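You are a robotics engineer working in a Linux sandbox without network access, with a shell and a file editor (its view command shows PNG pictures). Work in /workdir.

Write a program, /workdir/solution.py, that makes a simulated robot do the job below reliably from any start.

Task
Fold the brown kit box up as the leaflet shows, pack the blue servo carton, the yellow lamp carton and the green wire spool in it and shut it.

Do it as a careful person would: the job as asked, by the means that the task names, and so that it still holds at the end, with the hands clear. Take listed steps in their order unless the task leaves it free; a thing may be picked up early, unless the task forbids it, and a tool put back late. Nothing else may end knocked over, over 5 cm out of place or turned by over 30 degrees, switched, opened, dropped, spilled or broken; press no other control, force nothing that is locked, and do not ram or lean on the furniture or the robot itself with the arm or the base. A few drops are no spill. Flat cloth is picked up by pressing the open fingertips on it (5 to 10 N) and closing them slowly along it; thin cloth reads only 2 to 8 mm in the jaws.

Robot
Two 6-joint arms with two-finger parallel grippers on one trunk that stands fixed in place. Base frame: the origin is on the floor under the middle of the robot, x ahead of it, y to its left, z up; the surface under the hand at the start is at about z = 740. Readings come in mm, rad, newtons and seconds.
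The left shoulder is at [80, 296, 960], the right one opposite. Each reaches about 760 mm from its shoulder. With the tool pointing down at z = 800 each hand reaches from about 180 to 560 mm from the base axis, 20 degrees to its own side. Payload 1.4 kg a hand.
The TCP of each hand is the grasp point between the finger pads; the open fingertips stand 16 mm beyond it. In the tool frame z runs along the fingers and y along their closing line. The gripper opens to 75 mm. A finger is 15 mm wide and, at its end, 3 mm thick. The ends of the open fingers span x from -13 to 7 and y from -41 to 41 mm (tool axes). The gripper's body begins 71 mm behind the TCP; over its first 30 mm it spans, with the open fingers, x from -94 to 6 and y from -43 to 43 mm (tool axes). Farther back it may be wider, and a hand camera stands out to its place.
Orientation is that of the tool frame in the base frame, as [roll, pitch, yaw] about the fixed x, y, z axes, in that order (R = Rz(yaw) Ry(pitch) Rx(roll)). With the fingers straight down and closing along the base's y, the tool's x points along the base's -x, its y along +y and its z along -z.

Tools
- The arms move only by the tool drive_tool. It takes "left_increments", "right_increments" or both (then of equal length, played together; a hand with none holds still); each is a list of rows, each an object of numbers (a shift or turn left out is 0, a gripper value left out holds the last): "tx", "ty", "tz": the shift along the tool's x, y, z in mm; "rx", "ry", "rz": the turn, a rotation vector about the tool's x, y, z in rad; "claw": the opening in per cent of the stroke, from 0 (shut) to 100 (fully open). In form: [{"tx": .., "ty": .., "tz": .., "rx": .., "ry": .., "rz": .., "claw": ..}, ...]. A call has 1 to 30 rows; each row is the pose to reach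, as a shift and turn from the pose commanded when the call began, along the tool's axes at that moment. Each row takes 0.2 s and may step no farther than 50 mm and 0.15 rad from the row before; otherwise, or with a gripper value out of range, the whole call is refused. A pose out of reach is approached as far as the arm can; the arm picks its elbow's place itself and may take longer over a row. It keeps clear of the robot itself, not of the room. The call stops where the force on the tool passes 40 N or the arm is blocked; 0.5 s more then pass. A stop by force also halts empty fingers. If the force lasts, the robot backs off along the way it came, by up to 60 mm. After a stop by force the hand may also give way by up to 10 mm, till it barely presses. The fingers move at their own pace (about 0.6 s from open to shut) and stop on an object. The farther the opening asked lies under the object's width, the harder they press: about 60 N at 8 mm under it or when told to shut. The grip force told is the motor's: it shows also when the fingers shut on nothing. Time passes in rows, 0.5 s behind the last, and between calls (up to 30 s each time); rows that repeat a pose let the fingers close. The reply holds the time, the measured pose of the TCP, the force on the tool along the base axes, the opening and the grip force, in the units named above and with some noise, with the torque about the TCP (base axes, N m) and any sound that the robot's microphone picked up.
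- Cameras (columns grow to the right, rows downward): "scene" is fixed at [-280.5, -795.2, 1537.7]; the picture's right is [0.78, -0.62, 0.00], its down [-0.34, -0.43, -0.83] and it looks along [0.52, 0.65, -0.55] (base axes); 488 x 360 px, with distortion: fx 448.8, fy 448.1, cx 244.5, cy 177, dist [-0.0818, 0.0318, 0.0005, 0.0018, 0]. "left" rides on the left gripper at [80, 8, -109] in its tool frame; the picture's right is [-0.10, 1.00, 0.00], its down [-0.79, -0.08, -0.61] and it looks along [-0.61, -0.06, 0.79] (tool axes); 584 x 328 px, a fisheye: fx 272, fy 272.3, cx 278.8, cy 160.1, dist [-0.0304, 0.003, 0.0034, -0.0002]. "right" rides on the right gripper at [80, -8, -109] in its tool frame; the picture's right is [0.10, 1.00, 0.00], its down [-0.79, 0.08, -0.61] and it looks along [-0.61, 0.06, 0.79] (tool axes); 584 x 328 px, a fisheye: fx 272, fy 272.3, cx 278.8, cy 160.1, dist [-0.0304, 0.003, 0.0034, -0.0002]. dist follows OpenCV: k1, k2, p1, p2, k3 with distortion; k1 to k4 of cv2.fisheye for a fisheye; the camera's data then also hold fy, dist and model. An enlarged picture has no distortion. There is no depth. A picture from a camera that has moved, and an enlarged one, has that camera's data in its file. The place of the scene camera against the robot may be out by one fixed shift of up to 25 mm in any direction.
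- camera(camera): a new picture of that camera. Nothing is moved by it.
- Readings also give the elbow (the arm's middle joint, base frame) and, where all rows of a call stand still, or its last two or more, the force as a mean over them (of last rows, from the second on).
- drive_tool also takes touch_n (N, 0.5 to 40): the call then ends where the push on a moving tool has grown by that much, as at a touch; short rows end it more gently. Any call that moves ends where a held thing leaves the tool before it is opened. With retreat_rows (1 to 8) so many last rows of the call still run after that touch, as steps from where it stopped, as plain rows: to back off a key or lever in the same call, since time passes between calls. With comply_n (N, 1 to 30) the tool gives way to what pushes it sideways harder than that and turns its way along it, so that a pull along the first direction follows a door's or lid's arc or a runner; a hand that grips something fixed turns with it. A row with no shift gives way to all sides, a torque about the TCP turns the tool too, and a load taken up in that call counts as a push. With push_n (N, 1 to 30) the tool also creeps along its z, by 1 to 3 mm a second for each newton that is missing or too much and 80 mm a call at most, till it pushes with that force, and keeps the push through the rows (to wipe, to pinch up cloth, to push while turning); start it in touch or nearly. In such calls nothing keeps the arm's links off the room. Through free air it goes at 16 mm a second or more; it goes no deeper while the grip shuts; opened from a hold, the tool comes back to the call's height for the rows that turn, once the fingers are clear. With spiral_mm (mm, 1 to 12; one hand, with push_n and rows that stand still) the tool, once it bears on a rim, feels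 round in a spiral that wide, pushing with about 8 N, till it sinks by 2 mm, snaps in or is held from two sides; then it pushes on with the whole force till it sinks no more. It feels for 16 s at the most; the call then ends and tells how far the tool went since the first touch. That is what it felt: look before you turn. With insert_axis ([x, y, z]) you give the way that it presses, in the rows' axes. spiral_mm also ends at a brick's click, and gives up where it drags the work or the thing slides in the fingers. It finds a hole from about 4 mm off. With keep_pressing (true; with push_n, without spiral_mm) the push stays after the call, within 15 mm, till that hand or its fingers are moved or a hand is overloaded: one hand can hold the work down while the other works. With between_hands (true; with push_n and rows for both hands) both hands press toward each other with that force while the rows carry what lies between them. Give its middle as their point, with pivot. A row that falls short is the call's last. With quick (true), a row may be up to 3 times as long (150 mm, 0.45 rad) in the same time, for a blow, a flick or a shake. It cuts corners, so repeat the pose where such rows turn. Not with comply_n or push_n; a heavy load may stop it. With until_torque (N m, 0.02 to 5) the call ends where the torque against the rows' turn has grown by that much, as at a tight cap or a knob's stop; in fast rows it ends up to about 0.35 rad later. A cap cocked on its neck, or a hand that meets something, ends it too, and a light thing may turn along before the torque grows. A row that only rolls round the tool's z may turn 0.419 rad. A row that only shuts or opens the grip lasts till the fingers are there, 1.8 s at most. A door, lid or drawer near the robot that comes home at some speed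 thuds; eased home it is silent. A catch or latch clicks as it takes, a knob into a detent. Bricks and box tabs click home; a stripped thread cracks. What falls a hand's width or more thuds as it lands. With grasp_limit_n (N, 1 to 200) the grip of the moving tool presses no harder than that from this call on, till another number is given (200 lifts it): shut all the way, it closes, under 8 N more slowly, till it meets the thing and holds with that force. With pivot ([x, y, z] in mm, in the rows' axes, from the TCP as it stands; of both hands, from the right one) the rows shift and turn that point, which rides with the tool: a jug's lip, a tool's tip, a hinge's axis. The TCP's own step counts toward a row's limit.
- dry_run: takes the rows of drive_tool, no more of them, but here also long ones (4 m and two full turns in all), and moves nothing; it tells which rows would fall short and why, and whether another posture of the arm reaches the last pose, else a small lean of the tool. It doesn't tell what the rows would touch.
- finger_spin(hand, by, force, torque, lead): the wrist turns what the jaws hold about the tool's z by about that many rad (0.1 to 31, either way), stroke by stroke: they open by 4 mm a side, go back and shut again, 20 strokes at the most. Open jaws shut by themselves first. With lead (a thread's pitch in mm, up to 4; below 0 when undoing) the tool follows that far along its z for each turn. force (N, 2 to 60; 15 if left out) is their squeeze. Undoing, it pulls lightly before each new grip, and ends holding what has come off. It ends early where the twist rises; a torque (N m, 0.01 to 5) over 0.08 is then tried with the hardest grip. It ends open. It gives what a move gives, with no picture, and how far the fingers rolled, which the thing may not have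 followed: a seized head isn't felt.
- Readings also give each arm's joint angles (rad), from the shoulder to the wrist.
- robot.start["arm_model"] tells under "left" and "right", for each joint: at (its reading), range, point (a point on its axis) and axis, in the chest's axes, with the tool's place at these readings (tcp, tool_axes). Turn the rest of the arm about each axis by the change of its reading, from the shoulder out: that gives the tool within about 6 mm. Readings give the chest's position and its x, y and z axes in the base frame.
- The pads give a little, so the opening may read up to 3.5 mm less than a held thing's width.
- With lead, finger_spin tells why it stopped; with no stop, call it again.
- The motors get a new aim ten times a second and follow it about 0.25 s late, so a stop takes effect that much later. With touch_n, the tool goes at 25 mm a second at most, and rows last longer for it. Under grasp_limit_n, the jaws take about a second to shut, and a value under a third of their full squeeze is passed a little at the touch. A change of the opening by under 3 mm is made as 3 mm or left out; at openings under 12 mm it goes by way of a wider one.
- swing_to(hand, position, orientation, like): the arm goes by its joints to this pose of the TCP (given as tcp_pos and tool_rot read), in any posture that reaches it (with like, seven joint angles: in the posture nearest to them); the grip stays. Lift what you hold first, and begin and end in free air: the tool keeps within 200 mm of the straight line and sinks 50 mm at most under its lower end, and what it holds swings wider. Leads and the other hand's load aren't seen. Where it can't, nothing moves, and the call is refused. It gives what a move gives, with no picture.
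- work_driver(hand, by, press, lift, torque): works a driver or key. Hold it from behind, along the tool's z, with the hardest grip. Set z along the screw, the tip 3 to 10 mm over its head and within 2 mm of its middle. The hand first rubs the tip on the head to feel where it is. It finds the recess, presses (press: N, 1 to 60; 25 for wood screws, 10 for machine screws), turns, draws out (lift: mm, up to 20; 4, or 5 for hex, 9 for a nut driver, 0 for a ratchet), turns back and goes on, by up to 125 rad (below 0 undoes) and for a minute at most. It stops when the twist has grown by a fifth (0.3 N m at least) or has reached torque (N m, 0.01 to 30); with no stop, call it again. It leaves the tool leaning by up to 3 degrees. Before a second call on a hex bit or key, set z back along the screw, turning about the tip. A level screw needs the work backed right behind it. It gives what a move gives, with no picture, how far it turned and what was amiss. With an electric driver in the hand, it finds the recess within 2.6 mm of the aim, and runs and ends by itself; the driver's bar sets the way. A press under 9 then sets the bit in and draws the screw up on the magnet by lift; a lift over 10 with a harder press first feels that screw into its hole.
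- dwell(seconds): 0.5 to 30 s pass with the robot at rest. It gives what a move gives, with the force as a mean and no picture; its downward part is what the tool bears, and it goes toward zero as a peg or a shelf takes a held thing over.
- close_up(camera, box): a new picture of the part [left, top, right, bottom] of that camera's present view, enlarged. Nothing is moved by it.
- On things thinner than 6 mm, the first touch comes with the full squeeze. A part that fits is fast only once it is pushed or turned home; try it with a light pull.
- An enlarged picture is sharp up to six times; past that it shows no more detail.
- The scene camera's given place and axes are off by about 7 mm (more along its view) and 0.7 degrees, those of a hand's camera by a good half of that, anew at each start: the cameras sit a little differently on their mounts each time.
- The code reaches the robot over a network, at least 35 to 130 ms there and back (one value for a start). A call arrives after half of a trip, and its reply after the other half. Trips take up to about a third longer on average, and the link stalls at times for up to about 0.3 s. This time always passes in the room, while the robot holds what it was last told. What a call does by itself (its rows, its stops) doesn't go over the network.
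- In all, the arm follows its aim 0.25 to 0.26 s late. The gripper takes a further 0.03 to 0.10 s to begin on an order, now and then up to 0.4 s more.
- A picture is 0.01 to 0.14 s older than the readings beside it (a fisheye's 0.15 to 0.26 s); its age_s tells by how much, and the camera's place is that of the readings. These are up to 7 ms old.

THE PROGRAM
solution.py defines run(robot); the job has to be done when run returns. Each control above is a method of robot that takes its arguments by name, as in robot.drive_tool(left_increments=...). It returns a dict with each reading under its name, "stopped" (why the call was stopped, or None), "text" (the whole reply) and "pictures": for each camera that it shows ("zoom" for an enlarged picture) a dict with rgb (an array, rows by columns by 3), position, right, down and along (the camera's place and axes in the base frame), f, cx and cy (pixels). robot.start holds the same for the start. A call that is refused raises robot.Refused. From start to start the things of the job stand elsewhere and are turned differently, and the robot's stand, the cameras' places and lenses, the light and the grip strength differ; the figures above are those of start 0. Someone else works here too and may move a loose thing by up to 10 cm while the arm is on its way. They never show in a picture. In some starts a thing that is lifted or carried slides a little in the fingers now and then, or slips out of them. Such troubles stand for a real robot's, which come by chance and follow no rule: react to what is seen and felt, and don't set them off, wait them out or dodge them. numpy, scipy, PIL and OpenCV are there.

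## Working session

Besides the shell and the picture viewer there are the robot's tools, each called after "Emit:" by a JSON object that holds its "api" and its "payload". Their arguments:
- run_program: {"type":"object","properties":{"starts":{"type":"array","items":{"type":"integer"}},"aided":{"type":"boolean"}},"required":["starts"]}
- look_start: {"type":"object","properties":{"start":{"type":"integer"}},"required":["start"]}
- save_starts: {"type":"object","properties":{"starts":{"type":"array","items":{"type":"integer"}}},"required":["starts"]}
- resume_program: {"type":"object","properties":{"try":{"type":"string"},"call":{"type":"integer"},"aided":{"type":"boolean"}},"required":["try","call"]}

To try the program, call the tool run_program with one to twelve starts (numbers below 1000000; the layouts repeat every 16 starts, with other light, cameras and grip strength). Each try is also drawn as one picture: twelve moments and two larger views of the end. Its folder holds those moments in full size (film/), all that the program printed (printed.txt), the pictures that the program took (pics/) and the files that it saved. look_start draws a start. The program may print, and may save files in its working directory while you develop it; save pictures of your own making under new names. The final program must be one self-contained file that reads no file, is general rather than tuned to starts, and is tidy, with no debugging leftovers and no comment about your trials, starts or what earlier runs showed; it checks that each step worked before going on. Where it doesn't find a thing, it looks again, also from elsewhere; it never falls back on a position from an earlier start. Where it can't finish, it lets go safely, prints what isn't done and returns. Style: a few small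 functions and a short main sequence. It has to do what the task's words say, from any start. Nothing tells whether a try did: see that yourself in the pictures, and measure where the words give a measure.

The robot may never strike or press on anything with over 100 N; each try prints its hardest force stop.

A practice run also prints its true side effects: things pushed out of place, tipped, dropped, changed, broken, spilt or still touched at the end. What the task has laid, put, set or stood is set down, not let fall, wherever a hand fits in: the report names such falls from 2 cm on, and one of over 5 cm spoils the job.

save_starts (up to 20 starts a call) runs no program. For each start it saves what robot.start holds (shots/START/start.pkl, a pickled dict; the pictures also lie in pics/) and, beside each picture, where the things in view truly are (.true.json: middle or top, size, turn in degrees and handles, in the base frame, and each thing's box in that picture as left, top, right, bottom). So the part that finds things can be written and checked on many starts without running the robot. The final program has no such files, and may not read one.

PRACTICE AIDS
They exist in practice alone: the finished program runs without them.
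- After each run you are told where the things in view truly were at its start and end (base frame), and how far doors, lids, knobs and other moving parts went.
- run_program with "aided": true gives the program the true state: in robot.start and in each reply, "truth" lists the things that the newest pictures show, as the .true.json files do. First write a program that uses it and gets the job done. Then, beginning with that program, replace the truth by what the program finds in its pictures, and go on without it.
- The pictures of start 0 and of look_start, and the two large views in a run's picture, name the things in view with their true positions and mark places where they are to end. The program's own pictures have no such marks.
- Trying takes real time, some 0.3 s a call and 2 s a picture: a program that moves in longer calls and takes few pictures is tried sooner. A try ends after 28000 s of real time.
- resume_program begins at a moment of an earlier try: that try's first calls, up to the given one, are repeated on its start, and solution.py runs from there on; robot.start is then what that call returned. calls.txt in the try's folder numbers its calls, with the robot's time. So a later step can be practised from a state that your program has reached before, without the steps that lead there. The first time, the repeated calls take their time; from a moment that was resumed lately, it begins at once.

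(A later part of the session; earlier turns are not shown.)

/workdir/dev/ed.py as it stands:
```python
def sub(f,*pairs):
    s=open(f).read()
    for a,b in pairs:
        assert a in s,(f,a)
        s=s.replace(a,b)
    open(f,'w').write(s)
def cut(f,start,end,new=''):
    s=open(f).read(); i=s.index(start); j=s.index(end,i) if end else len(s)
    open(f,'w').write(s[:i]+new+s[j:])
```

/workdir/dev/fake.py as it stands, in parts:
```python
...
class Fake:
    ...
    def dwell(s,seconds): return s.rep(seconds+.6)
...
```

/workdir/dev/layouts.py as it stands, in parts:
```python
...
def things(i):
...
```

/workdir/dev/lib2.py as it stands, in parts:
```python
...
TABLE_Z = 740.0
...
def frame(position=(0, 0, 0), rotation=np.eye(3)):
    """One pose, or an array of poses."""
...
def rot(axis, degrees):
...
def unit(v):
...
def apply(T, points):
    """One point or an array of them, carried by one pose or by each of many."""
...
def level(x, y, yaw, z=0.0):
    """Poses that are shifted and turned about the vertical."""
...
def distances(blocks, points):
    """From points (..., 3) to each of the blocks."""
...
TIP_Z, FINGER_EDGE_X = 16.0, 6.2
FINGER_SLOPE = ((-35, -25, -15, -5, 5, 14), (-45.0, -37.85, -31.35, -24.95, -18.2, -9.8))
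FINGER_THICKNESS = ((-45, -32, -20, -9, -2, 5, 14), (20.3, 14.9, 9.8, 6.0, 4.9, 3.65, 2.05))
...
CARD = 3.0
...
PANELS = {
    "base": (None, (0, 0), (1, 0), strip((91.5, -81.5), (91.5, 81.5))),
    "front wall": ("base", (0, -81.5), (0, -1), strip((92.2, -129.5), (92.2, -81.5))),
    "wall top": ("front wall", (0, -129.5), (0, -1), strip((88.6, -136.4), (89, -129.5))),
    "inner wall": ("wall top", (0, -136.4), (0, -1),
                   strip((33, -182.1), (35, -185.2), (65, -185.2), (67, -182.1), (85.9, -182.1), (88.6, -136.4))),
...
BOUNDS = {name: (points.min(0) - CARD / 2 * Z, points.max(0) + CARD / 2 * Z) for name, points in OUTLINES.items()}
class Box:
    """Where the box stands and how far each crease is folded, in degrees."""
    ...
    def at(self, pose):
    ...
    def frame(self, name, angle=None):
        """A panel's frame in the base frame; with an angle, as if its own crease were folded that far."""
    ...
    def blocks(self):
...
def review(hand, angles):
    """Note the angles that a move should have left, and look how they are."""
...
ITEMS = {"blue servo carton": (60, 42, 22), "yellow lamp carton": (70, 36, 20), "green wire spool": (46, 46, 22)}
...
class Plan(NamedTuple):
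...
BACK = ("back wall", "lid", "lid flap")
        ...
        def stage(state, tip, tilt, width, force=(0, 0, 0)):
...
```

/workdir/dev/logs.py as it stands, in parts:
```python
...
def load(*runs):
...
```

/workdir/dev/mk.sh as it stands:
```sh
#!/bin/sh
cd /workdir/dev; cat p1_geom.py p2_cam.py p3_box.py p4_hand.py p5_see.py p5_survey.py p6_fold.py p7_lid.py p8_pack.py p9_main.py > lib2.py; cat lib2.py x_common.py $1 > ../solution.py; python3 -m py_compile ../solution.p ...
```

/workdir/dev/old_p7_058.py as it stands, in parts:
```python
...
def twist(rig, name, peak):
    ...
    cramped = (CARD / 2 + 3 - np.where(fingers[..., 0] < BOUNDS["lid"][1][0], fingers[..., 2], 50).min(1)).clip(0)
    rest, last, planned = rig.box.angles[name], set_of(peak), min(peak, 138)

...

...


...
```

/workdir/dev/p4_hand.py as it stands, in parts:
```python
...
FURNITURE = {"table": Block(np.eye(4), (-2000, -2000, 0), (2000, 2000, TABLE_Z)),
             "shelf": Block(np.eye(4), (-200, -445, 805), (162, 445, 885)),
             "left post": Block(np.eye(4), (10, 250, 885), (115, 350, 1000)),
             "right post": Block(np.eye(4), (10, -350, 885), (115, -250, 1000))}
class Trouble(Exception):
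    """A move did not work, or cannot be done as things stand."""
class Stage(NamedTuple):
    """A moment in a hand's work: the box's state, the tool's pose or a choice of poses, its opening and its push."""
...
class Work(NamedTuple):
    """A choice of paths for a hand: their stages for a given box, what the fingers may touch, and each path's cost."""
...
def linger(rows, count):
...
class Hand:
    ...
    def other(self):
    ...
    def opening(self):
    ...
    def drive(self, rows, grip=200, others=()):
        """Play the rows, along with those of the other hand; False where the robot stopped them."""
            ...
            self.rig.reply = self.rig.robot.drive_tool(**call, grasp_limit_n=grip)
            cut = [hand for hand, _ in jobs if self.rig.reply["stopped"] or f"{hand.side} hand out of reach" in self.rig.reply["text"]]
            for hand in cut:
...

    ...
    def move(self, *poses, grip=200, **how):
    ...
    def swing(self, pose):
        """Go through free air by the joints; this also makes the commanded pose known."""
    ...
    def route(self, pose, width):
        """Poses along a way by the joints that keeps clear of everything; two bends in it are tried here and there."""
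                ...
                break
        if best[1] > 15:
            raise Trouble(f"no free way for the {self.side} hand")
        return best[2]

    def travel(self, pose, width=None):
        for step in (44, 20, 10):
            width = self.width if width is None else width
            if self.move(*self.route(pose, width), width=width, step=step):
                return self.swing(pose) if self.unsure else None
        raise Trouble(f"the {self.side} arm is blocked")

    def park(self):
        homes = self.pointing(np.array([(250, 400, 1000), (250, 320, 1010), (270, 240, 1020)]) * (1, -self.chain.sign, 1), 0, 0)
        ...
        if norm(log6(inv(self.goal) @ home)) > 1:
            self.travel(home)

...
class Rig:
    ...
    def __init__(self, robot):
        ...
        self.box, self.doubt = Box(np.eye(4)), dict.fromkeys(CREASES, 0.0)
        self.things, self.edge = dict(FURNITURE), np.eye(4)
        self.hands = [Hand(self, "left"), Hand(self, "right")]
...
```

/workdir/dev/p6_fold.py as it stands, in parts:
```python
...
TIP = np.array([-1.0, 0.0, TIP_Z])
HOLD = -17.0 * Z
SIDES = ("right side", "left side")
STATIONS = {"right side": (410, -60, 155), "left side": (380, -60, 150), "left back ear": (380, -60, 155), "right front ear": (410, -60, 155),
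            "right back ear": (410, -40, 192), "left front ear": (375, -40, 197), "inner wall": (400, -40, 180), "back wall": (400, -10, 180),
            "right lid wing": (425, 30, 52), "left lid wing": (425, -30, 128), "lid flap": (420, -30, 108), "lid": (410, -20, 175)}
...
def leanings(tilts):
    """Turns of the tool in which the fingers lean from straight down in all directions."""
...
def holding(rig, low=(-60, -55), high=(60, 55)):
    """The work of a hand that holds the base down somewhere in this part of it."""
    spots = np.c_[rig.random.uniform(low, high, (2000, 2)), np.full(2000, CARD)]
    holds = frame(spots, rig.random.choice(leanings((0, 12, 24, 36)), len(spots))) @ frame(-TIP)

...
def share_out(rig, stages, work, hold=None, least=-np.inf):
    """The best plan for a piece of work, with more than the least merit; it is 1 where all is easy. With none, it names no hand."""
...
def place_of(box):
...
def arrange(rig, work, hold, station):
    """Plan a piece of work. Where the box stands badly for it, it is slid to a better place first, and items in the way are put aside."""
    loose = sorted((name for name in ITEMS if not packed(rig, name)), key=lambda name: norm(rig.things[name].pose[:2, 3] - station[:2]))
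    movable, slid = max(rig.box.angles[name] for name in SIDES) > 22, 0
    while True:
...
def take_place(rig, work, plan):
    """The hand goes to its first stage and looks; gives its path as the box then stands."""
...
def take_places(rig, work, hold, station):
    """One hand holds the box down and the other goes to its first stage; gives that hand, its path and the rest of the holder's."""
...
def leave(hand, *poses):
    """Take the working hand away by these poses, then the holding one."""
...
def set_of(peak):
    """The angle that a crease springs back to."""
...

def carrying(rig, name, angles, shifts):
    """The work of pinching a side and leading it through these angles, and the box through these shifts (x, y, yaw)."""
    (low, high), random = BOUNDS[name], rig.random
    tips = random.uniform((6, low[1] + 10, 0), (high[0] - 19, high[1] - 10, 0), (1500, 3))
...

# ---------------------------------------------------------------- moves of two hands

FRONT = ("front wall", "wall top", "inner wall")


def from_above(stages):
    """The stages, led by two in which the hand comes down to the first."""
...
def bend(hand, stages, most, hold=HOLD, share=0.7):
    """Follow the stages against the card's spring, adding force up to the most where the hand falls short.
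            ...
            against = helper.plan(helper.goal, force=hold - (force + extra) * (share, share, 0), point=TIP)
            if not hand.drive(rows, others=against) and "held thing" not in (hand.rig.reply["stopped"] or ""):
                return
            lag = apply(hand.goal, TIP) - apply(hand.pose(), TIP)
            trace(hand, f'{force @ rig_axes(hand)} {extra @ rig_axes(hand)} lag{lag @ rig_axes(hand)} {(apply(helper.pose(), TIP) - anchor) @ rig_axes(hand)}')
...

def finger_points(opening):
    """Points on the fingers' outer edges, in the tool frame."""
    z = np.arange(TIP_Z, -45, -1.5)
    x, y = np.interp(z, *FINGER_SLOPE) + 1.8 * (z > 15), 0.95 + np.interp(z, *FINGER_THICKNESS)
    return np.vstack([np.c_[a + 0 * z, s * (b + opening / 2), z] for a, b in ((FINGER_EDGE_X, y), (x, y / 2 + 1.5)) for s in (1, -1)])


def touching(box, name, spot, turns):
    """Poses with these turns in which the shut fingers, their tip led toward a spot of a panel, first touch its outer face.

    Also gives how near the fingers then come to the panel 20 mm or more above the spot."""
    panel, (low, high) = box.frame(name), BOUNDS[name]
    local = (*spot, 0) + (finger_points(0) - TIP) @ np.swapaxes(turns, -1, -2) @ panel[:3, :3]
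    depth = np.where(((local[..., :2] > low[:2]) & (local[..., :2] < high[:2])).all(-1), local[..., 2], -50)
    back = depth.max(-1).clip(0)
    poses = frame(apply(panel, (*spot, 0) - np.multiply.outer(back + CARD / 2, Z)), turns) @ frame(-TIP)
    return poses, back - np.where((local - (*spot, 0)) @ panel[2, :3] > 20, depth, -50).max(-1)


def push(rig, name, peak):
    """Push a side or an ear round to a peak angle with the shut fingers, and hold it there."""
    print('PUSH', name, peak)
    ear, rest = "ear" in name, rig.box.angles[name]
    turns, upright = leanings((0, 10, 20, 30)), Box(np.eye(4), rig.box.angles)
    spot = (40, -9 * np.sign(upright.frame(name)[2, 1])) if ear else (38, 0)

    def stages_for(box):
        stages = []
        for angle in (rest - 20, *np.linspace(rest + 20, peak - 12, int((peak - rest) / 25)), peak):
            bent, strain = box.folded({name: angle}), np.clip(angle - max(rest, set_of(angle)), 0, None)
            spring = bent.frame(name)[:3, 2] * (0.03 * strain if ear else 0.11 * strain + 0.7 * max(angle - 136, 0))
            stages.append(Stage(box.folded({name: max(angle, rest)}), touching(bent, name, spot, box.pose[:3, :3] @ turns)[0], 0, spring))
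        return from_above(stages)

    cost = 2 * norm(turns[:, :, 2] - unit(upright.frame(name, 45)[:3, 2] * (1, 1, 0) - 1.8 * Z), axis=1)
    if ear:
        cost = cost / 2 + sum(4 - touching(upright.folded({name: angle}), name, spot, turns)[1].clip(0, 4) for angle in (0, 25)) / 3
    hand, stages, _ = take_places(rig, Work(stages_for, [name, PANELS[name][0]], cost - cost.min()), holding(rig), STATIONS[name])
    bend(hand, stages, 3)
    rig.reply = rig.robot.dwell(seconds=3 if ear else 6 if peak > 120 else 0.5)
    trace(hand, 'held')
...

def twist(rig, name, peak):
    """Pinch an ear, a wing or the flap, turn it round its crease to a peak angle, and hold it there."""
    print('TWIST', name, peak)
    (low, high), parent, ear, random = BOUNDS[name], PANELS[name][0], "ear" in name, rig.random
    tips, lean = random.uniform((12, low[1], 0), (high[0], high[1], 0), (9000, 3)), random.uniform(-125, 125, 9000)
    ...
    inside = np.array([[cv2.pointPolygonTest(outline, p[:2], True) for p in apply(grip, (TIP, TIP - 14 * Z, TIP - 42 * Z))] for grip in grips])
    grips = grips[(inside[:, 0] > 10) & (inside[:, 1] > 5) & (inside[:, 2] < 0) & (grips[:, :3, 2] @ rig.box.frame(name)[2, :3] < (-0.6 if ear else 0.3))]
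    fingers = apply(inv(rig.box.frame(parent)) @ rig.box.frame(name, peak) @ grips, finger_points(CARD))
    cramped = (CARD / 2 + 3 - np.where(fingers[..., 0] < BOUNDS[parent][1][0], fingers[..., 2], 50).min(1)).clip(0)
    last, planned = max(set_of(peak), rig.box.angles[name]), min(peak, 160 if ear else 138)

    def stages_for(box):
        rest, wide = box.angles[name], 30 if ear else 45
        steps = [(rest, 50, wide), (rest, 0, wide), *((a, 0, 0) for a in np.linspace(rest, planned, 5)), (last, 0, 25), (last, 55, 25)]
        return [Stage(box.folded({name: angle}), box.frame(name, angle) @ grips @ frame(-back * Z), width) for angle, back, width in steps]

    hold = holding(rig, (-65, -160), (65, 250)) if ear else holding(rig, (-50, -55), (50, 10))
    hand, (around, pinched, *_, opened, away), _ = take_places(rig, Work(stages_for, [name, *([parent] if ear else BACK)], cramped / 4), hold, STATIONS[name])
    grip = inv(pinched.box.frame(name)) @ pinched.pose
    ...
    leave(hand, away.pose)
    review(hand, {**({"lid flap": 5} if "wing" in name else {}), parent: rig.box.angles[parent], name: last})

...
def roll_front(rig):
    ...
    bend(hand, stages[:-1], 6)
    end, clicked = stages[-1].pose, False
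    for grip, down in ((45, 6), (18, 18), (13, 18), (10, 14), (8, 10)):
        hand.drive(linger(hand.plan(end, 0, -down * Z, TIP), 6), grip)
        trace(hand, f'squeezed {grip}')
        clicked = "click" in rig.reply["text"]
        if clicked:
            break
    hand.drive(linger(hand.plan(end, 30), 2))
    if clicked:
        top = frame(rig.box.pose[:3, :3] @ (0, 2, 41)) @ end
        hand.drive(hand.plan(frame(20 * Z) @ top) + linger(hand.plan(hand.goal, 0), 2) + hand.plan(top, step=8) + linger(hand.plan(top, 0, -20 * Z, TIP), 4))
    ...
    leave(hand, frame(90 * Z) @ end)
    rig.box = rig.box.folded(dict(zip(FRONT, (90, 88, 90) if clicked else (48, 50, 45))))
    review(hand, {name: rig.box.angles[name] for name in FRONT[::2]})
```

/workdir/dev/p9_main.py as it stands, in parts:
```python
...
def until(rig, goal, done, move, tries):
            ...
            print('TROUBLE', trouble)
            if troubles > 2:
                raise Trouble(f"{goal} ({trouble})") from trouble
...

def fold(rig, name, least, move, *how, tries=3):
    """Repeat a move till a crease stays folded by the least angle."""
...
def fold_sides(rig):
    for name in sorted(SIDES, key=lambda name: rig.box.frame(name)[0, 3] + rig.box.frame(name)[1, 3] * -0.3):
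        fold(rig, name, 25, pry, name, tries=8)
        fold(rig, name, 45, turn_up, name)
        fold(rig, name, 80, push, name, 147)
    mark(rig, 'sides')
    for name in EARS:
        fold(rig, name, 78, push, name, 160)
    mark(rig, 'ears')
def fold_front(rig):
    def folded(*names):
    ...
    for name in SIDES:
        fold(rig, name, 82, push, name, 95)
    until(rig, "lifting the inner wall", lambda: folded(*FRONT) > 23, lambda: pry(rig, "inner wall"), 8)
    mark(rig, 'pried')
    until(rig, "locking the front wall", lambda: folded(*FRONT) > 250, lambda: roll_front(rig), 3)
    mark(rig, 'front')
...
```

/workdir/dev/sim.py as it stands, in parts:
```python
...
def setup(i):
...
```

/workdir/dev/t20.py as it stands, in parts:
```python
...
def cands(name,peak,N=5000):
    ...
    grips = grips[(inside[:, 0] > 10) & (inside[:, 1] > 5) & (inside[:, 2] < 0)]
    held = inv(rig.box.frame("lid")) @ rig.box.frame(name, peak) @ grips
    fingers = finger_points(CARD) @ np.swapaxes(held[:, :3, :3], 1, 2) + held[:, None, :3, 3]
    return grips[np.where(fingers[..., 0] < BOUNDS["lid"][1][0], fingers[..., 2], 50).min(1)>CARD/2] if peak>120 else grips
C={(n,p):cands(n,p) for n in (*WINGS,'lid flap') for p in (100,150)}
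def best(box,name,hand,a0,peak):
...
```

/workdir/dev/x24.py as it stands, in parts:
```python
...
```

```bash
cd /workdir/dev; export OMP_NUM_THREADS=1; cp p6_fold.py old_p6_059.py; cat > e1.py <<'E'
from ed import *
cut('p6_fold.py','def carrying','# ---------------------------------------------------------------- moves of two hands','''def finger_points(opening):
    """Points on the fingers' outer edges, in the tool frame."""
    z = np.arange(TIP_Z, -45, -3)
    x, y = np.interp(z, *FINGER_SLOPE) + 1.8 * (z > 15), 0.95 + np.interp(z, *FINGER_THICKNESS)
    return np.vstack([np.c_[a + 0 * z, s * (b + opening / 2), z] for a, b in ((FINGER_EDGE_X, y), (x, y / 2 + 1.5)) for s in (1, -1)])


def carrying(rig, name, peak=0, shift=np.zeros(3)):
    """The work of pinching a side and turning it to a peak angle, or of sliding the box by it by a shift (x, y, yaw)."""
    (low, high), random, rest, count = BOUNDS[name], rig.random, rig.box.angles[name], 4000
    tips = random.uniform((8, low[1] + 10, 0), (high[0] - 10, high[1] - 10, 0), (count, 3))
    lean, hold = random.uniform((-60, rest), (60, max(rest + 10, min(rest + 48, 90))), (count, 2)).T
    grips = frame(tips, rot(Z, lean) @ rot(Y, -90) @ rot(Z, random.choice((90, 270), count))) @ frame(-TIP)
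    short = np.radians(hold - rest)
    around = frame(np.c_[high[0] * (np.cos(short) - 1), 0 * short, np.minimum(10 - high[0] * np.sin(short), 0)]) @ grips
    keep = apply(rig.box.frame(name, hold) @ around, finger_points(44))[..., 2].min(1) > TABLE_Z + 0.5
    hold, grips, around = hold[keep], grips[keep], around[keep]
    last = np.maximum(rest, set_of(np.maximum(hold, peak)))

    def stages_for(box):
        states = [box.at(level(*(place_of(box) + share * shift), TABLE_Z)) for share in np.linspace(0, 1, 4)]
        held = [(state, np.maximum(hold, peak * share)) for state, share in zip(states, (0, 0.7, 0.85, 1))] + [(states[-1], last)]
        first, end, away = box.frame(name, hold), states[-1].frame(name, last), frame(65 * X)
        return [Stage(box, first @ away @ around, 44), Stage(box, first @ around, 44),
                *(Stage(state.folded({name: angle.mean()}), state.frame(name, angle) @ grips, CARD) for state, angle in held),
                *(Stage(states[-1].folded({name: last.mean()}), end @ back @ grips, 30) for back in (np.eye(4), away))]

    cost = abs(lean) / 150 + tips[:, 0] / 200 + (tips[:, 0] - 29).clip(0) / 10
    return Work(stages_for, [name, "table"], cost[keep] + (hold - rest) / 100)


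def carry(rig, name, work, plan):
    hand = plan.hand
    hand.other.park()
    above, around, *held, opened, away = take_place(rig, work, plan)
    hand.move(above.pose, around.pose)
    hand.drive(linger(hand.plan(around.pose, 20), 1) + hand.plan(held[0].pose, 0, step=12) + hand.plan(held[0].pose, 0)[-1:] * 3)
    trace(hand, f'pinched {name} {apply(inv(truth(rig).frame(name)) @ held[0].pose, TIP)} {(inv(rig.box.pose) @ held[0].pose)[:3, 2].round(2).tolist()}')
    done = hand.move(*(stage.pose for stage in held), force=-3 * Z)
    trace(hand, 'carried')
    if not done:
        raise Trouble("the box cannot be carried by its side")
    hand.drive(linger(hand.plan(opened.pose, 30), 2) + hand.plan(away.pose))
    rig.box = away.box
    review(hand, {name: away.box.angles[name]})


def slide(rig, place):
    """Take the box by a raised side and slide it to a place, in as many goes as that needs."""
    for _ in range(6):
        way = place - place_of(rig.box)
        if norm(way / (1, 1, 0.5)) < 14:
            return
        for share in np.array([1, 0.5, 0.3]) / np.ceil(abs(way[2]) / 70 + 0.01):
            works = [(name, carrying(rig, name, shift=share * way)) for name in SIDES if rig.box.angles[name] > RAISED]
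            plan, name, work = max(((share_out(rig, work.stages_for(rig.box), work), name, work) for name, work in works), key=lambda option: option[0].merit)
            if plan.merit > 0:
                break
        if not plan.hand:
            raise Trouble("the box cannot be slid")
        print('SLIDE', (share * way).round(), name, plan.hand.side, round(plan.merit, 2))
        carry(rig, name, work, plan)
        if share > 0.9:
            return


def turn_up(rig, name):
    """Pinch a side that has been pried up and turn it past upright."""
    print('TURN', name)
    work = carrying(rig, name, 115)
    carry(rig, name, work, arrange(rig, work, None, STATIONS[name]))


def ease_of_turning(rig, name):
    """The merit of turning a side up where the box stands, once it has been pried."""
    pried = copy(rig)
    pried.box = rig.box.folded({name: RAISED + 3})
    work = carrying(pried, name, 115)
    return share_out(rig, work.stages_for(pried.box), work).merit


''')
cut('p6_fold.py','def finger_points(opening):\n    """Points on the fingers\' outer edges, in the tool frame."""\n    z = np.arange(TIP_Z, -45, -1.5)','def twist','''def touching(box, name, spots, turns):
    """Poses with these turns in which the shut fingers, their tip led toward spots (x, y, 0) of a panel, first touch its outer face.

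    Also gives how near the fingers then come to the panel 12 mm or more above their tip."""
    panel, (low, high) = box.frame(name), BOUNDS[name]
    fingers = (finger_points(0) - TIP) @ np.swapaxes(turns, -1, -2)
    local = spots[:, None] + fingers @ panel[:3, :3]
    depth = np.where(((local[..., :2] > low[:2] - 4) & (local[..., :2] < high[:2] + 4)).all(-1), local[..., 2], -50)
    back = depth.max(-1).clip(0)
    poses = frame(apply(panel, spots - np.multiply.outer(back + CARD / 2, Z)), turns) @ frame(-TIP)
    return poses, back - np.where(fingers[..., 2] > 12, depth, -50).max(-1)


def push(rig, name, peak, touch, spring, cost):
    """Push a panel round to a peak angle with the shut fingers, hold it there and let it come back.

    The touch gives the fingers' poses for a state of the box, the spring the card's force for an angle and a strain."""
    rest = rig.box.angles[name]

    def stages_for(box):
        angles = (rest - 20, *np.linspace(rest + 20, peak - 12, int((peak - rest) / 25)), peak)
        return from_above([Stage(box.folded({name: max(angle, rest)}), touch(box.folded({name: angle})), 0,
                                 box.frame(name, angle)[:3, 2] * spring(angle, max(angle - max(rest, set_of(angle)), 0))) for angle in angles])

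    hand, stages, _ = take_places(rig, Work(stages_for, [name, PANELS[name][0]], cost - cost.min()), holding(rig), STATIONS[name])
    bend(hand, stages, 3)
    rig.reply = rig.robot.dwell(seconds=5 if peak > 120 else 0.5)
    trace(hand, 'held')
    back = [pose for box, pose, *_ in stages[1:] if box.angles[name] > 50][::-1]
    leave(hand, *back, frame(60 * Z) @ back[-1])
    review(hand, {name: 88, **{side: 80 for side in SIDES if side == PANELS[name][0]}})


def push_side(rig, name, peak):
    print('PUSH', name, peak)
    turns, inward = leanings((0, 10, 20, 30)), Box(np.eye(4)).frame(name, 90)[:3, 2]
    push(rig, name, peak, lambda box: touching(box, name, np.tile(38 * X, (len(turns), 1)), box.pose[:3, :3] @ turns)[0],
         lambda angle, strain: 0.11 * strain + 0.7 * max(angle - 136, 0), 2 * norm(turns[:, :, 2] - unit(inward - 2.5 * Z), axis=1))


def push_ear(rig, name):
    """The hand turns along with the ear, so that the fingers touch it with their tip alone."""
    print('PUSH', name)
    turns, (far, height, follow) = rig.random.choice(leanings((0, 10, 20, 30)), 5000), rig.random.uniform((39, -9, 0), (45, 7, 0.9), (5000, 3)).T
    spots = np.c_[far, height * np.sign(rig.box.frame(name)[2, 1]), 0 * far]

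    def touch(box):
        return touching(box, name, spots, rot(-box.frame(name)[:3, 1], follow * (box.angles[name] - 80)) @ box.pose[:3, :3] @ turns)

    cost, side = (height + 9) / 60 + follow / 5, [rig.box.blocks()[PANELS[name][0]]]
    for angle in np.linspace(rig.box.angles[name], 160, 6):
        poses, margin = touch(rig.box.folded({name: angle}))
        cost += (3 - margin).clip(0) / 6 + (5 - distances(side, apply(poses, finger_points(0))).min((1, 2))).clip(0) / 5
    turns, spots, follow, cost = (each[np.argsort(cost)[:1200]] for each in (turns, spots, follow, cost))
    push(rig, name, 162, lambda box: touch(box)[0], lambda angle, strain: 0.03 * strain, cost)


''')
sub('p6_fold.py',('SIDES = ("right side", "left side")\n','SIDES, RAISED = ("right side", "left side"), 21\n'),
('for name in SIDES) > 22, 0','for name in SIDES) > RAISED, 0'),
('leanings((0, 12, 24, 36))','leanings((0, 10, 20, 29))'),
('''(hand.rig.reply["stopped"] or ""):
                return
''','''(hand.rig.reply["stopped"] or ""):
                raise Trouble("a hand was stopped")
'''),
('''    end, clicked = stages[-1].pose, False
    for grip, down in ((45, 6), (18, 18), (13, 18), (10, 14), (8, 10)):
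        hand.drive(linger(hand.plan(end, 0, -down * Z, TIP), 6), grip)
        trace(hand, f'squeezed {grip}')
        clicked = "click" in rig.reply["text"]
        if clicked:
            break
    hand.drive(linger(hand.plan(end, 30), 2))
    if clicked:
''','''    end, clicks = stages[-1].pose, rig.clicks
    for lower in range(4):
        hand.drive(linger(hand.plan(frame(-lower * Z) @ end, 0), 8))
        trace(hand, f'squeezed')
        if hand.opening() < 11:
            break
        hand.drive(linger(hand.plan(frame(-(lower + 1) * Z) @ end, hand.opening() + 12), 3))
    for grip, down in ((13, 18), (10, 16), (8, 12), (6, 10)):
        if rig.clicks == clicks:
            hand.drive(linger(hand.plan(end, 0, -down * Z, TIP), 6), grip)
            trace(hand, f'eased {grip}')
    hand.drive(linger(hand.plan(end, 30), 2))
    if rig.clicks > clicks:
'''),
('''    rig.box = rig.box.folded(dict(zip(FRONT, (90, 88, 90) if clicked else (48, 50, 45))))
    review(hand, {name: rig.box.angles[name] for name in FRONT[::2]})
''','''    rig.box = rig.box.folded(LOCKED if rig.clicks > clicks else dict(zip(FRONT, (48, 57, 45))))
    review(hand, {name: rig.box.angles[name] for name in (FRONT[:1] if rig.clicks > clicks else FRONT[::2])})
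    if rig.box.angles["front wall"] > 75:
        rig.box = rig.box.folded(LOCKED)
'''),
('FRONT = ("front wall", "wall top", "inner wall")\n','FRONT = ("front wall", "wall top", "inner wall")\nLOCKED = dict.fromkeys((*FRONT, *SIDES, "right front ear", "left front ear"), 89.5)\n'),
# twist for wings and flap only
('Pinch an ear, a wing or the flap,','Pinch a wing or the flap,'),
('(low, high), parent, ear, random = BOUNDS[name], PANELS[name][0], "ear" in name, rig.random','(low, high), random = BOUNDS[name], rig.random'),
('(-0.6 if ear else 0.3)','0.3'),('inv(rig.box.frame(parent))','inv(rig.box.frame("lid"))'),('BOUNDS[parent][1][0]','BOUNDS["lid"][1][0]'),
('min(peak, 160 if ear else 138)','min(peak, 138)'),
('''        rest, wide = box.angles[name], 30 if ear else 45
        steps = [(rest, 50, wide), (rest, 0, wide),''','''        rest = box.angles[name]
        steps = [(rest, 50, 45), (rest, 0, 45),'''),
('hold = holding(rig, (-65, -160), (65, 250)) if ear else holding(rig, (-50, -55), (50, 10))','hold = holding(rig, (-50, -55), (50, 10))'),
('[name, *([parent] if ear else BACK)]','[name, *BACK]'),('parent: rig.box.angles[parent], name','"lid": rig.box.angles["lid"], name'))
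sub('p4_hand.py',('''            cut = [hand''','''            self.rig.clicks += "click" in self.rig.reply["text"]
            cut = [hand'''),
('self.things, self.edge = dict(FURNITURE), np.eye(4)','self.things, self.edge, self.clicks = dict(FURNITURE), np.eye(4), 0'),
('''        if best[1] > 15:
            raise Trouble(f"no free way for the {self.side} hand")
        return best[2]

    def travel(self, pose, width=None):
        for step in (44, 20, 10):
            width = self.width if width is None else width
            if self.move(*self.route(pose, width), width=width, step=step):
                return self.swing(pose) if self.unsure else None
        raise Trouble(f"the {self.side} arm is blocked")
''','''        return best[2] if best[1] < 15 else None

    def travel(self, pose, width=None, first=False):
        """Go to a pose by a free way. An idle other hand makes room for that, unless this one has to go first."""
        for step in (44, 44, 20, 10):
            width = self.width if width is None else width
            way = self.route(pose, width)
            if way is None and not first and not self.other.load.any():
                self.other.park(True)
            elif way and self.move(*way, width=width, step=step):
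                return self.swing(pose) if self.unsure else None
        raise Trouble(f"no free way for the {self.side} hand")
'''),('def park(self):','def park(self, first=False):'),('self.travel(home)','self.travel(home, first=first)'))
sub('p9_main.py',('''sorted(SIDES, key=lambda name: rig.box.frame(name)[0, 3] + rig.box.frame(name)[1, 3] * -0.3):
        fold(rig, name, 25, pry''','''sorted(SIDES, key=lambda name: -ease_of_turning(rig, name)):
        fold(rig, name, RAISED + 1, pry'''),('80, push, name, 147','80, push_side, name, 147'),('78, push, name, 160','85 if "back" in name else 80, push_ear, name'),('82, push, name, 95','82, push_side, name, 95'),
('troubles > 2','troubles > 3'),('*how, tries=3','*how, tries=5'),('roll_front(rig), 3','roll_front(rig), 5'))
E
python e1.py; ./mk.sh x24.py; cat > t28.py <<'E'
from sim import *
rig=setup(10); rig.box=Box(level(400,-60,170,740),{'right side':84,'left side':86,**{n:-9 for n in EARS}})
for n in ITEMS: rig.things.pop(n)
cap={}
class Stop(Exception): pass
def tp(rig,work,hold,station): cap.update(work=work,hold=hold); raise Stop
S.take_places=tp
for n in EARS:
    t=time.time()
    try: push_ear(rig,n)
    except Stop: pass
    w,h=cap['work'],cap['hold']; st=w.stages_for(rig.box); out=''
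    for place in((400,-60,140),(400,-60,155),(400,-60,170),(400,-60,185),(400,-60,200),(350,-60,170),(450,-60,170),(400,-140,170),(400,20,170)):
        pose=level(*place,740); mv=[s._replace(box=s.box.at(pose),pose=pose@inv(rig.box.pose)@s.pose) for s in st]; p=share_out(rig,mv,w,h)
        out+=f' {p.merit:5.2f}{p.hand.side[0] if p.hand else "-"}({w.cost[p.path]:.1f})'
    print(f'{n:16}',out,round(time.time()-t))
E
python t28.py
```

```text
left back ear     -0.73r(1.7) -0.60r(1.5)  0.01r(0.8) -0.47r(1.1) -1.03r(1.1) -0.13r(0.8) -0.76r(1.1) -0.31r(0.8) -0.51r(1.4) 6
right front ear    0.52l(0.4)  0.71l(0.1)  0.22l(0.3) -0.74l(1.0) -1.11l(1.3) -0.64l(1.0)  0.44l(0.1)  0.00l(1.0)  0.10l(0.3) 11
right back ear     -inf-(0.0)  -inf-(0.0) -1.12r(1.8) -0.29r(0.5)  0.43r(0.2) -1.60r(1.8) -0.47r(0.5) -1.36r(1.8) -1.80r(1.9) 17
left front ear     -inf-(0.0) -1.36l(1.6) -0.91l(1.0) -0.71l(0.9) -0.01l(0.2) -0.25l(1.0) -1.33l(1.3) -0.98l(1.6) -0.85l(1.0) 6
```

```bash
cd /workdir/dev; export OMP_NUM_THREADS=1; cat > t29.py <<'E'
from sim import *
rig=setup(10); rig.box=Box(level(400,-60,170,740),{'right side':84,'left side':86,**{n:-9 for n in EARS}})
for n in ITEMS: rig.things.pop(n)
rig.things.pop('leaflet')
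cap={}
class Stop(Exception): pass
def tp(rig,work,hold,station): cap.update(work=work,hold=hold); raise Stop
S.take_places=tp
for n in [EARS[int(a)] for a in sys.argv[1]]:
    try: push_ear(rig,n)
    except Stop: pass
    w,h=cap['work'],cap['hold']; st=w.stages_for(rig.box); print(n,np.percentile(w.cost,(5,25,50,100)).round(2).tolist())
    for xy in((400,-60),(420,20)):
      out=''
      for yaw in range(90,271,20):
        pose=level(*xy,yaw,740); mv=[s._replace(box=s.box.at(pose),pose=pose@inv(rig.box.pose)@s.pose) for s in st]; p=share_out(rig,mv,w,h); q=share_out(rig,mv,w)
        out+=f' {yaw}:{p.merit:5.2f}{p.hand.side[0] if p.hand else "-"}({q.merit:.1f})'
      print(xy,out)
E
python t29.py 01 > a.out & python t29.py 23 > b.out; wait; cat a.out b.out
```

```text
left back ear [0.19, 0.99, 1.75, 2.43]
(400, -60)  90:-1.55r(-0.7) 110:-1.17r(-0.9) 130:-0.79r(-0.7) 150:-0.44r(-0.3) 170: 0.01r(0.2) 190:-0.47r(-0.1) 210:-1.28r(-1.0) 230: -inf-(-1.1) 250:-1.92l(-1.4) 270:-0.61l(-0.6)
(420, 20)  90:-1.43r(-0.2) 110:-0.82r(-0.1) 130:-0.51r(-0.5) 150:-0.27r(-0.1) 170:-0.47r(-0.1) 190:-0.78r(-0.6) 210: -inf-(-1.5) 230: -inf-(-inf) 250:-1.78l(-1.7) 270:-0.61l(-0.6)
right front ear [0.23, 1.07, 1.77, 2.49]
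(400, -60)  90:-0.99l(-1.0) 110: 0.06l(0.1) 130: 0.54l(0.6) 150: 0.92l(1.0) 170: 0.23l(0.3) 190:-0.63l(0.0) 210: -inf-(-0.8) 230: -inf-(-0.5) 250: -inf-(-0.7) 270:-1.70r(-0.9)
(420, 20)  90:-0.96l(-0.9) 110:-0.02l(-0.0) 130: 0.61l(0.6) 150: 0.92l(1.0) 170: 0.35l(0.4) 190:-0.84l(-0.6) 210:-1.36l(-0.9) 230:-1.99l(-0.1) 250:-1.80r(-0.2) 270:-1.35r(-0.1)
right back ear [0.19, 0.99, 1.67, 2.37]
(400, -60)  90:-0.66l(0.1) 110: -inf-(-0.8) 130: -inf-(-1.0) 150:-1.42r(-1.2) 170:-1.20r(-0.8) 190: 0.08r(0.2) 210: 0.88r(0.9) 230: 0.96r(1.0) 250: 0.13r(0.3) 270:-0.66r(-0.6)
(420, 20)  90:-0.97l(-0.3) 110: -inf-(-0.1) 130: -inf-(-0.2) 150:-1.25r(0.0) 170:-0.66r(0.1) 190: 0.22r(0.4) 210: 0.88r(0.9) 230: 0.65r(0.7) 250:-0.15r(-0.1) 270:-1.02r(-1.0)
left front ear [0.25, 1.08, 1.74, 2.51]
(400, -60)  90:-0.67r(-0.6) 110:-1.40r(-1.3) 130: -inf-(-inf) 150: -inf-(-1.0) 170:-0.87l(-0.5) 190:-0.81l(-0.2) 210:-0.34l(0.1) 230:-0.40l(-0.3) 250:-1.02l(0.0) 270:-1.00l(-0.1)
(420, 20)  90:-1.02r(-1.0) 110:-1.91r(-1.8) 130: -inf-(-inf) 150:-1.46l(-0.8) 170:-0.88l(-0.2) 190:-0.46l(0.0) 210:-0.18l(-0.1) 230:-0.36l(-0.3) 250:-1.13l(-0.3) 270:-1.80l(-0.3)
```

```bash
cd /workdir/dev; export OMP_NUM_THREADS=1; cat > e1.py <<'E'
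from ed import *
sub('p6_fold.py',('''    Also gives how near the fingers then come to the panel 12 mm or more above their tip."""''','''    Also gives by how much their shaft, 10 mm or more above the tip, meets the panel before the tip does."""'''),
('''    return poses, back - np.where(fingers[..., 2] > 12, depth, -50).max(-1)''','''    return poses, np.where(fingers[..., 2] > 10, depth, -50).max(-1) - np.where(fingers[..., 2] < 5, depth, -50).max(-1)'''),
('poses, margin = touch(','poses, overhang = touch('),('(3 - margin).clip(0) / 6 + (5 -','(overhang + 1).clip(0) / 14 + (4 -'),
('leanings((0, 10, 20, 30)), 5000), rig.random.uniform((39, -9, 0), (45, 7, 0.9), (5000, 3))','leanings((0, 10, 20, 30)), 9000), rig.random.uniform((40, -6, 0), (46, 8, 0.9), (9000, 3))'),
('(height + 9) / 60 + follow / 5','(height + 6) / 100 + follow / 5'),('[:1200]','[:2000]'))
E
python e1.py; ./mk.sh x24.py; python t29.py 01 > a.out & python t29.py 23 > b.out; wait; cat a.out b.out
```

```text
left back ear [0.13, 0.26, 0.63, 1.39]
(400, -60)  90: -inf-(-0.5) 110:-1.06r(-1.0) 130:-0.26r(-0.0) 150: 0.38r(0.7) 170:-0.19r(0.5) 190:-0.35r(0.0) 210:-1.18r(-1.1) 230: -inf-(-inf) 250: -inf-(-inf) 270:-0.61l(-0.6)
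(420, 20)  90:-0.18r(0.5) 110:-0.15r(-0.1) 130: 0.02r(0.3) 150: 0.23r(0.7) 170:-0.06r(0.4) 190:-0.58r(-0.4) 210: -inf-(-inf) 230: -inf-(-inf) 250: -inf-(-inf) 270:-0.52l(-0.4)
right front ear [0.12, 0.29, 0.7, 1.49]
(400, -60)  90:-0.35l(-0.3) 110: 0.43l(0.5) 130: 0.99l(1.0) 150: 0.88l(1.0) 170: 0.51l(0.6) 190:-0.29l(0.8) 210: -inf-(0.1) 230: -inf-(-0.5) 250: -inf-(-0.5) 270: -inf-(-0.6)
(420, 20)  90:-0.26l(-0.2) 110: 0.52l(0.6) 130: 0.94l(1.0) 150: 0.92l(1.0) 170: 0.56l(0.6) 190:-0.27l(0.2) 210:-1.49l(-0.1) 230:-0.71l(-0.1) 250:-0.44r(0.1) 270:-0.07r(0.5)
right back ear [0.12, 0.26, 0.63, 1.42]
(400, -60)  90:-0.43l(0.7) 110:-0.76l(0.0) 130: -inf-(-0.7) 150: -inf-(-inf) 170:-0.95r(-0.6) 190: 0.42r(0.5) 210: 0.93r(1.0) 230: 0.92r(1.0) 250: 0.84r(0.9) 270: 0.23r(0.4)
(420, 20)  90:-0.32l(0.2) 110:-0.48l(0.1) 130:-0.98l(0.3) 150:-1.08r(0.8) 170:-0.05r(0.8) 190: 0.61r(0.8) 210: 0.86r(1.0) 230: 0.93r(1.0) 250: 0.35r(0.4) 270:-0.46r(-0.4)
left front ear [0.11, 0.26, 0.69, 1.48]
(400, -60)  90: 0.18r(0.3) 110:-1.00r(-0.9) 130: -inf-(-inf) 150: -inf-(-inf) 170:-0.44l(-0.3) 190:-0.16l(0.5) 210: 0.50l(0.8) 230: 0.07l(0.1) 250:-0.78l(0.3) 270:-0.57l(0.7)
(420, 20)  90:-0.55r(-0.5) 110: -inf-(-inf) 130: -inf-(-inf) 150: -inf-(-inf) 170:-0.40l(-0.2) 190:-0.05l(0.4) 210: 0.50l(0.7) 230:-0.03l(0.2) 250:-0.64l(-0.3) 270:-0.99l(0.1)
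```

```bash
cd /workdir/dev; ls; wc -l p*.py x_common.py sim.py fake.py; cat mk.sh
```

```text
a.out
an10.py
an11.py
an12.py
an13.py
an14.py
an15.py
an2.py
an20.py
an21.py
an22.py
an23.py
an24.py
an25.py
an26.py
an27.py
an28.py
an29.py
an3.py
an30.py
an31.py
an32.py
an33.py
an34.py
an35.py
an4.py
an5.py
an6.py
an7.py
an8.py
an9.py
b.out
build.sh
cal0.pkl
cal1.pkl
cal_057_start1.pkl
cal_057_start13.pkl
cal_057_start4.pkl
cal_057_start6.pkl
call.sh
dv.sh
e1.py
ed.py
fake.py
last.sh
layouts.py
leaflets.pkl
lib.py
lib2.py
lid.sh
logs.py
mk.sh
o1.txt
o2.txt
old_p4_055.py
old_p4_058.py
old_p4_hand.py
old_p5_a.py
old_p6_048.py
old_p6_055.py
old_p6_058.py
old_p6_059.py
old_p6_block.py
old_p6_pad.py
old_p6_pry.py
old_p7_055.py
old_p7_058.py
old_see_058.py
old_see_059.py
old_survey_058.py
old_x_common.py
outline.pkl
p1_geom.py
p2_cam.py
p3_box.py
p4_hand.py
p5_see.py
p5_survey.py
p6_fold.py
p7_lid.py
p8_pack.py
p9_main.py
sim.py
sim_0.pkl
sim_0.txt
t1.py
t10.py
t11.py
t12.py
t13.py
t14.py
t15.py
t16.py
t17.py
t18.py
t19.py
t2.py
t20.py
t21.out
t21.py
t22.py
t23.py
t24.py
t25.py
t26.py
t27.py
t28.py
t29.py
t3.py
t4.py
t5.py
t6.py
t7.py
t8.py
t9.py
top.py
tr.py
vis0.py
vw.py
x1.py
x10.py
x11.py
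x12.py
x13.py
x14.py
x15.py
x16.py
x17.py
x18.py
x19.py
x2.py
x20.py
x21.py
x22.py
x23.py
x24.py
x3.py
x4.py
x5.py
x6.py
x7.py
x8.py
x9.py
x_common.py
   191 p1_geom.py
   107 p2_cam.py
    78 p3_box.py
   240 p4_hand.py
   320 p5_see.py
   187 p5_survey.py
   467 p6_fold.py
    99 p7_lid.py
   115 p8_pack.py
    75 p9_main.py
    71 x_common.py
    39 sim.py
    29 fake.py
  2018 total
#!/bin/sh
cd /workdir/dev; cat p1_geom.py p2_cam.py p3_box.py p4_hand.py p5_see.py p5_survey.py p6_fold.py p7_lid.py p8_pack.py p9_main.py > lib2.py; cat lib2.py x_common.py $1 > ../solution.py; python3 -m py_compile ../solution.py
```

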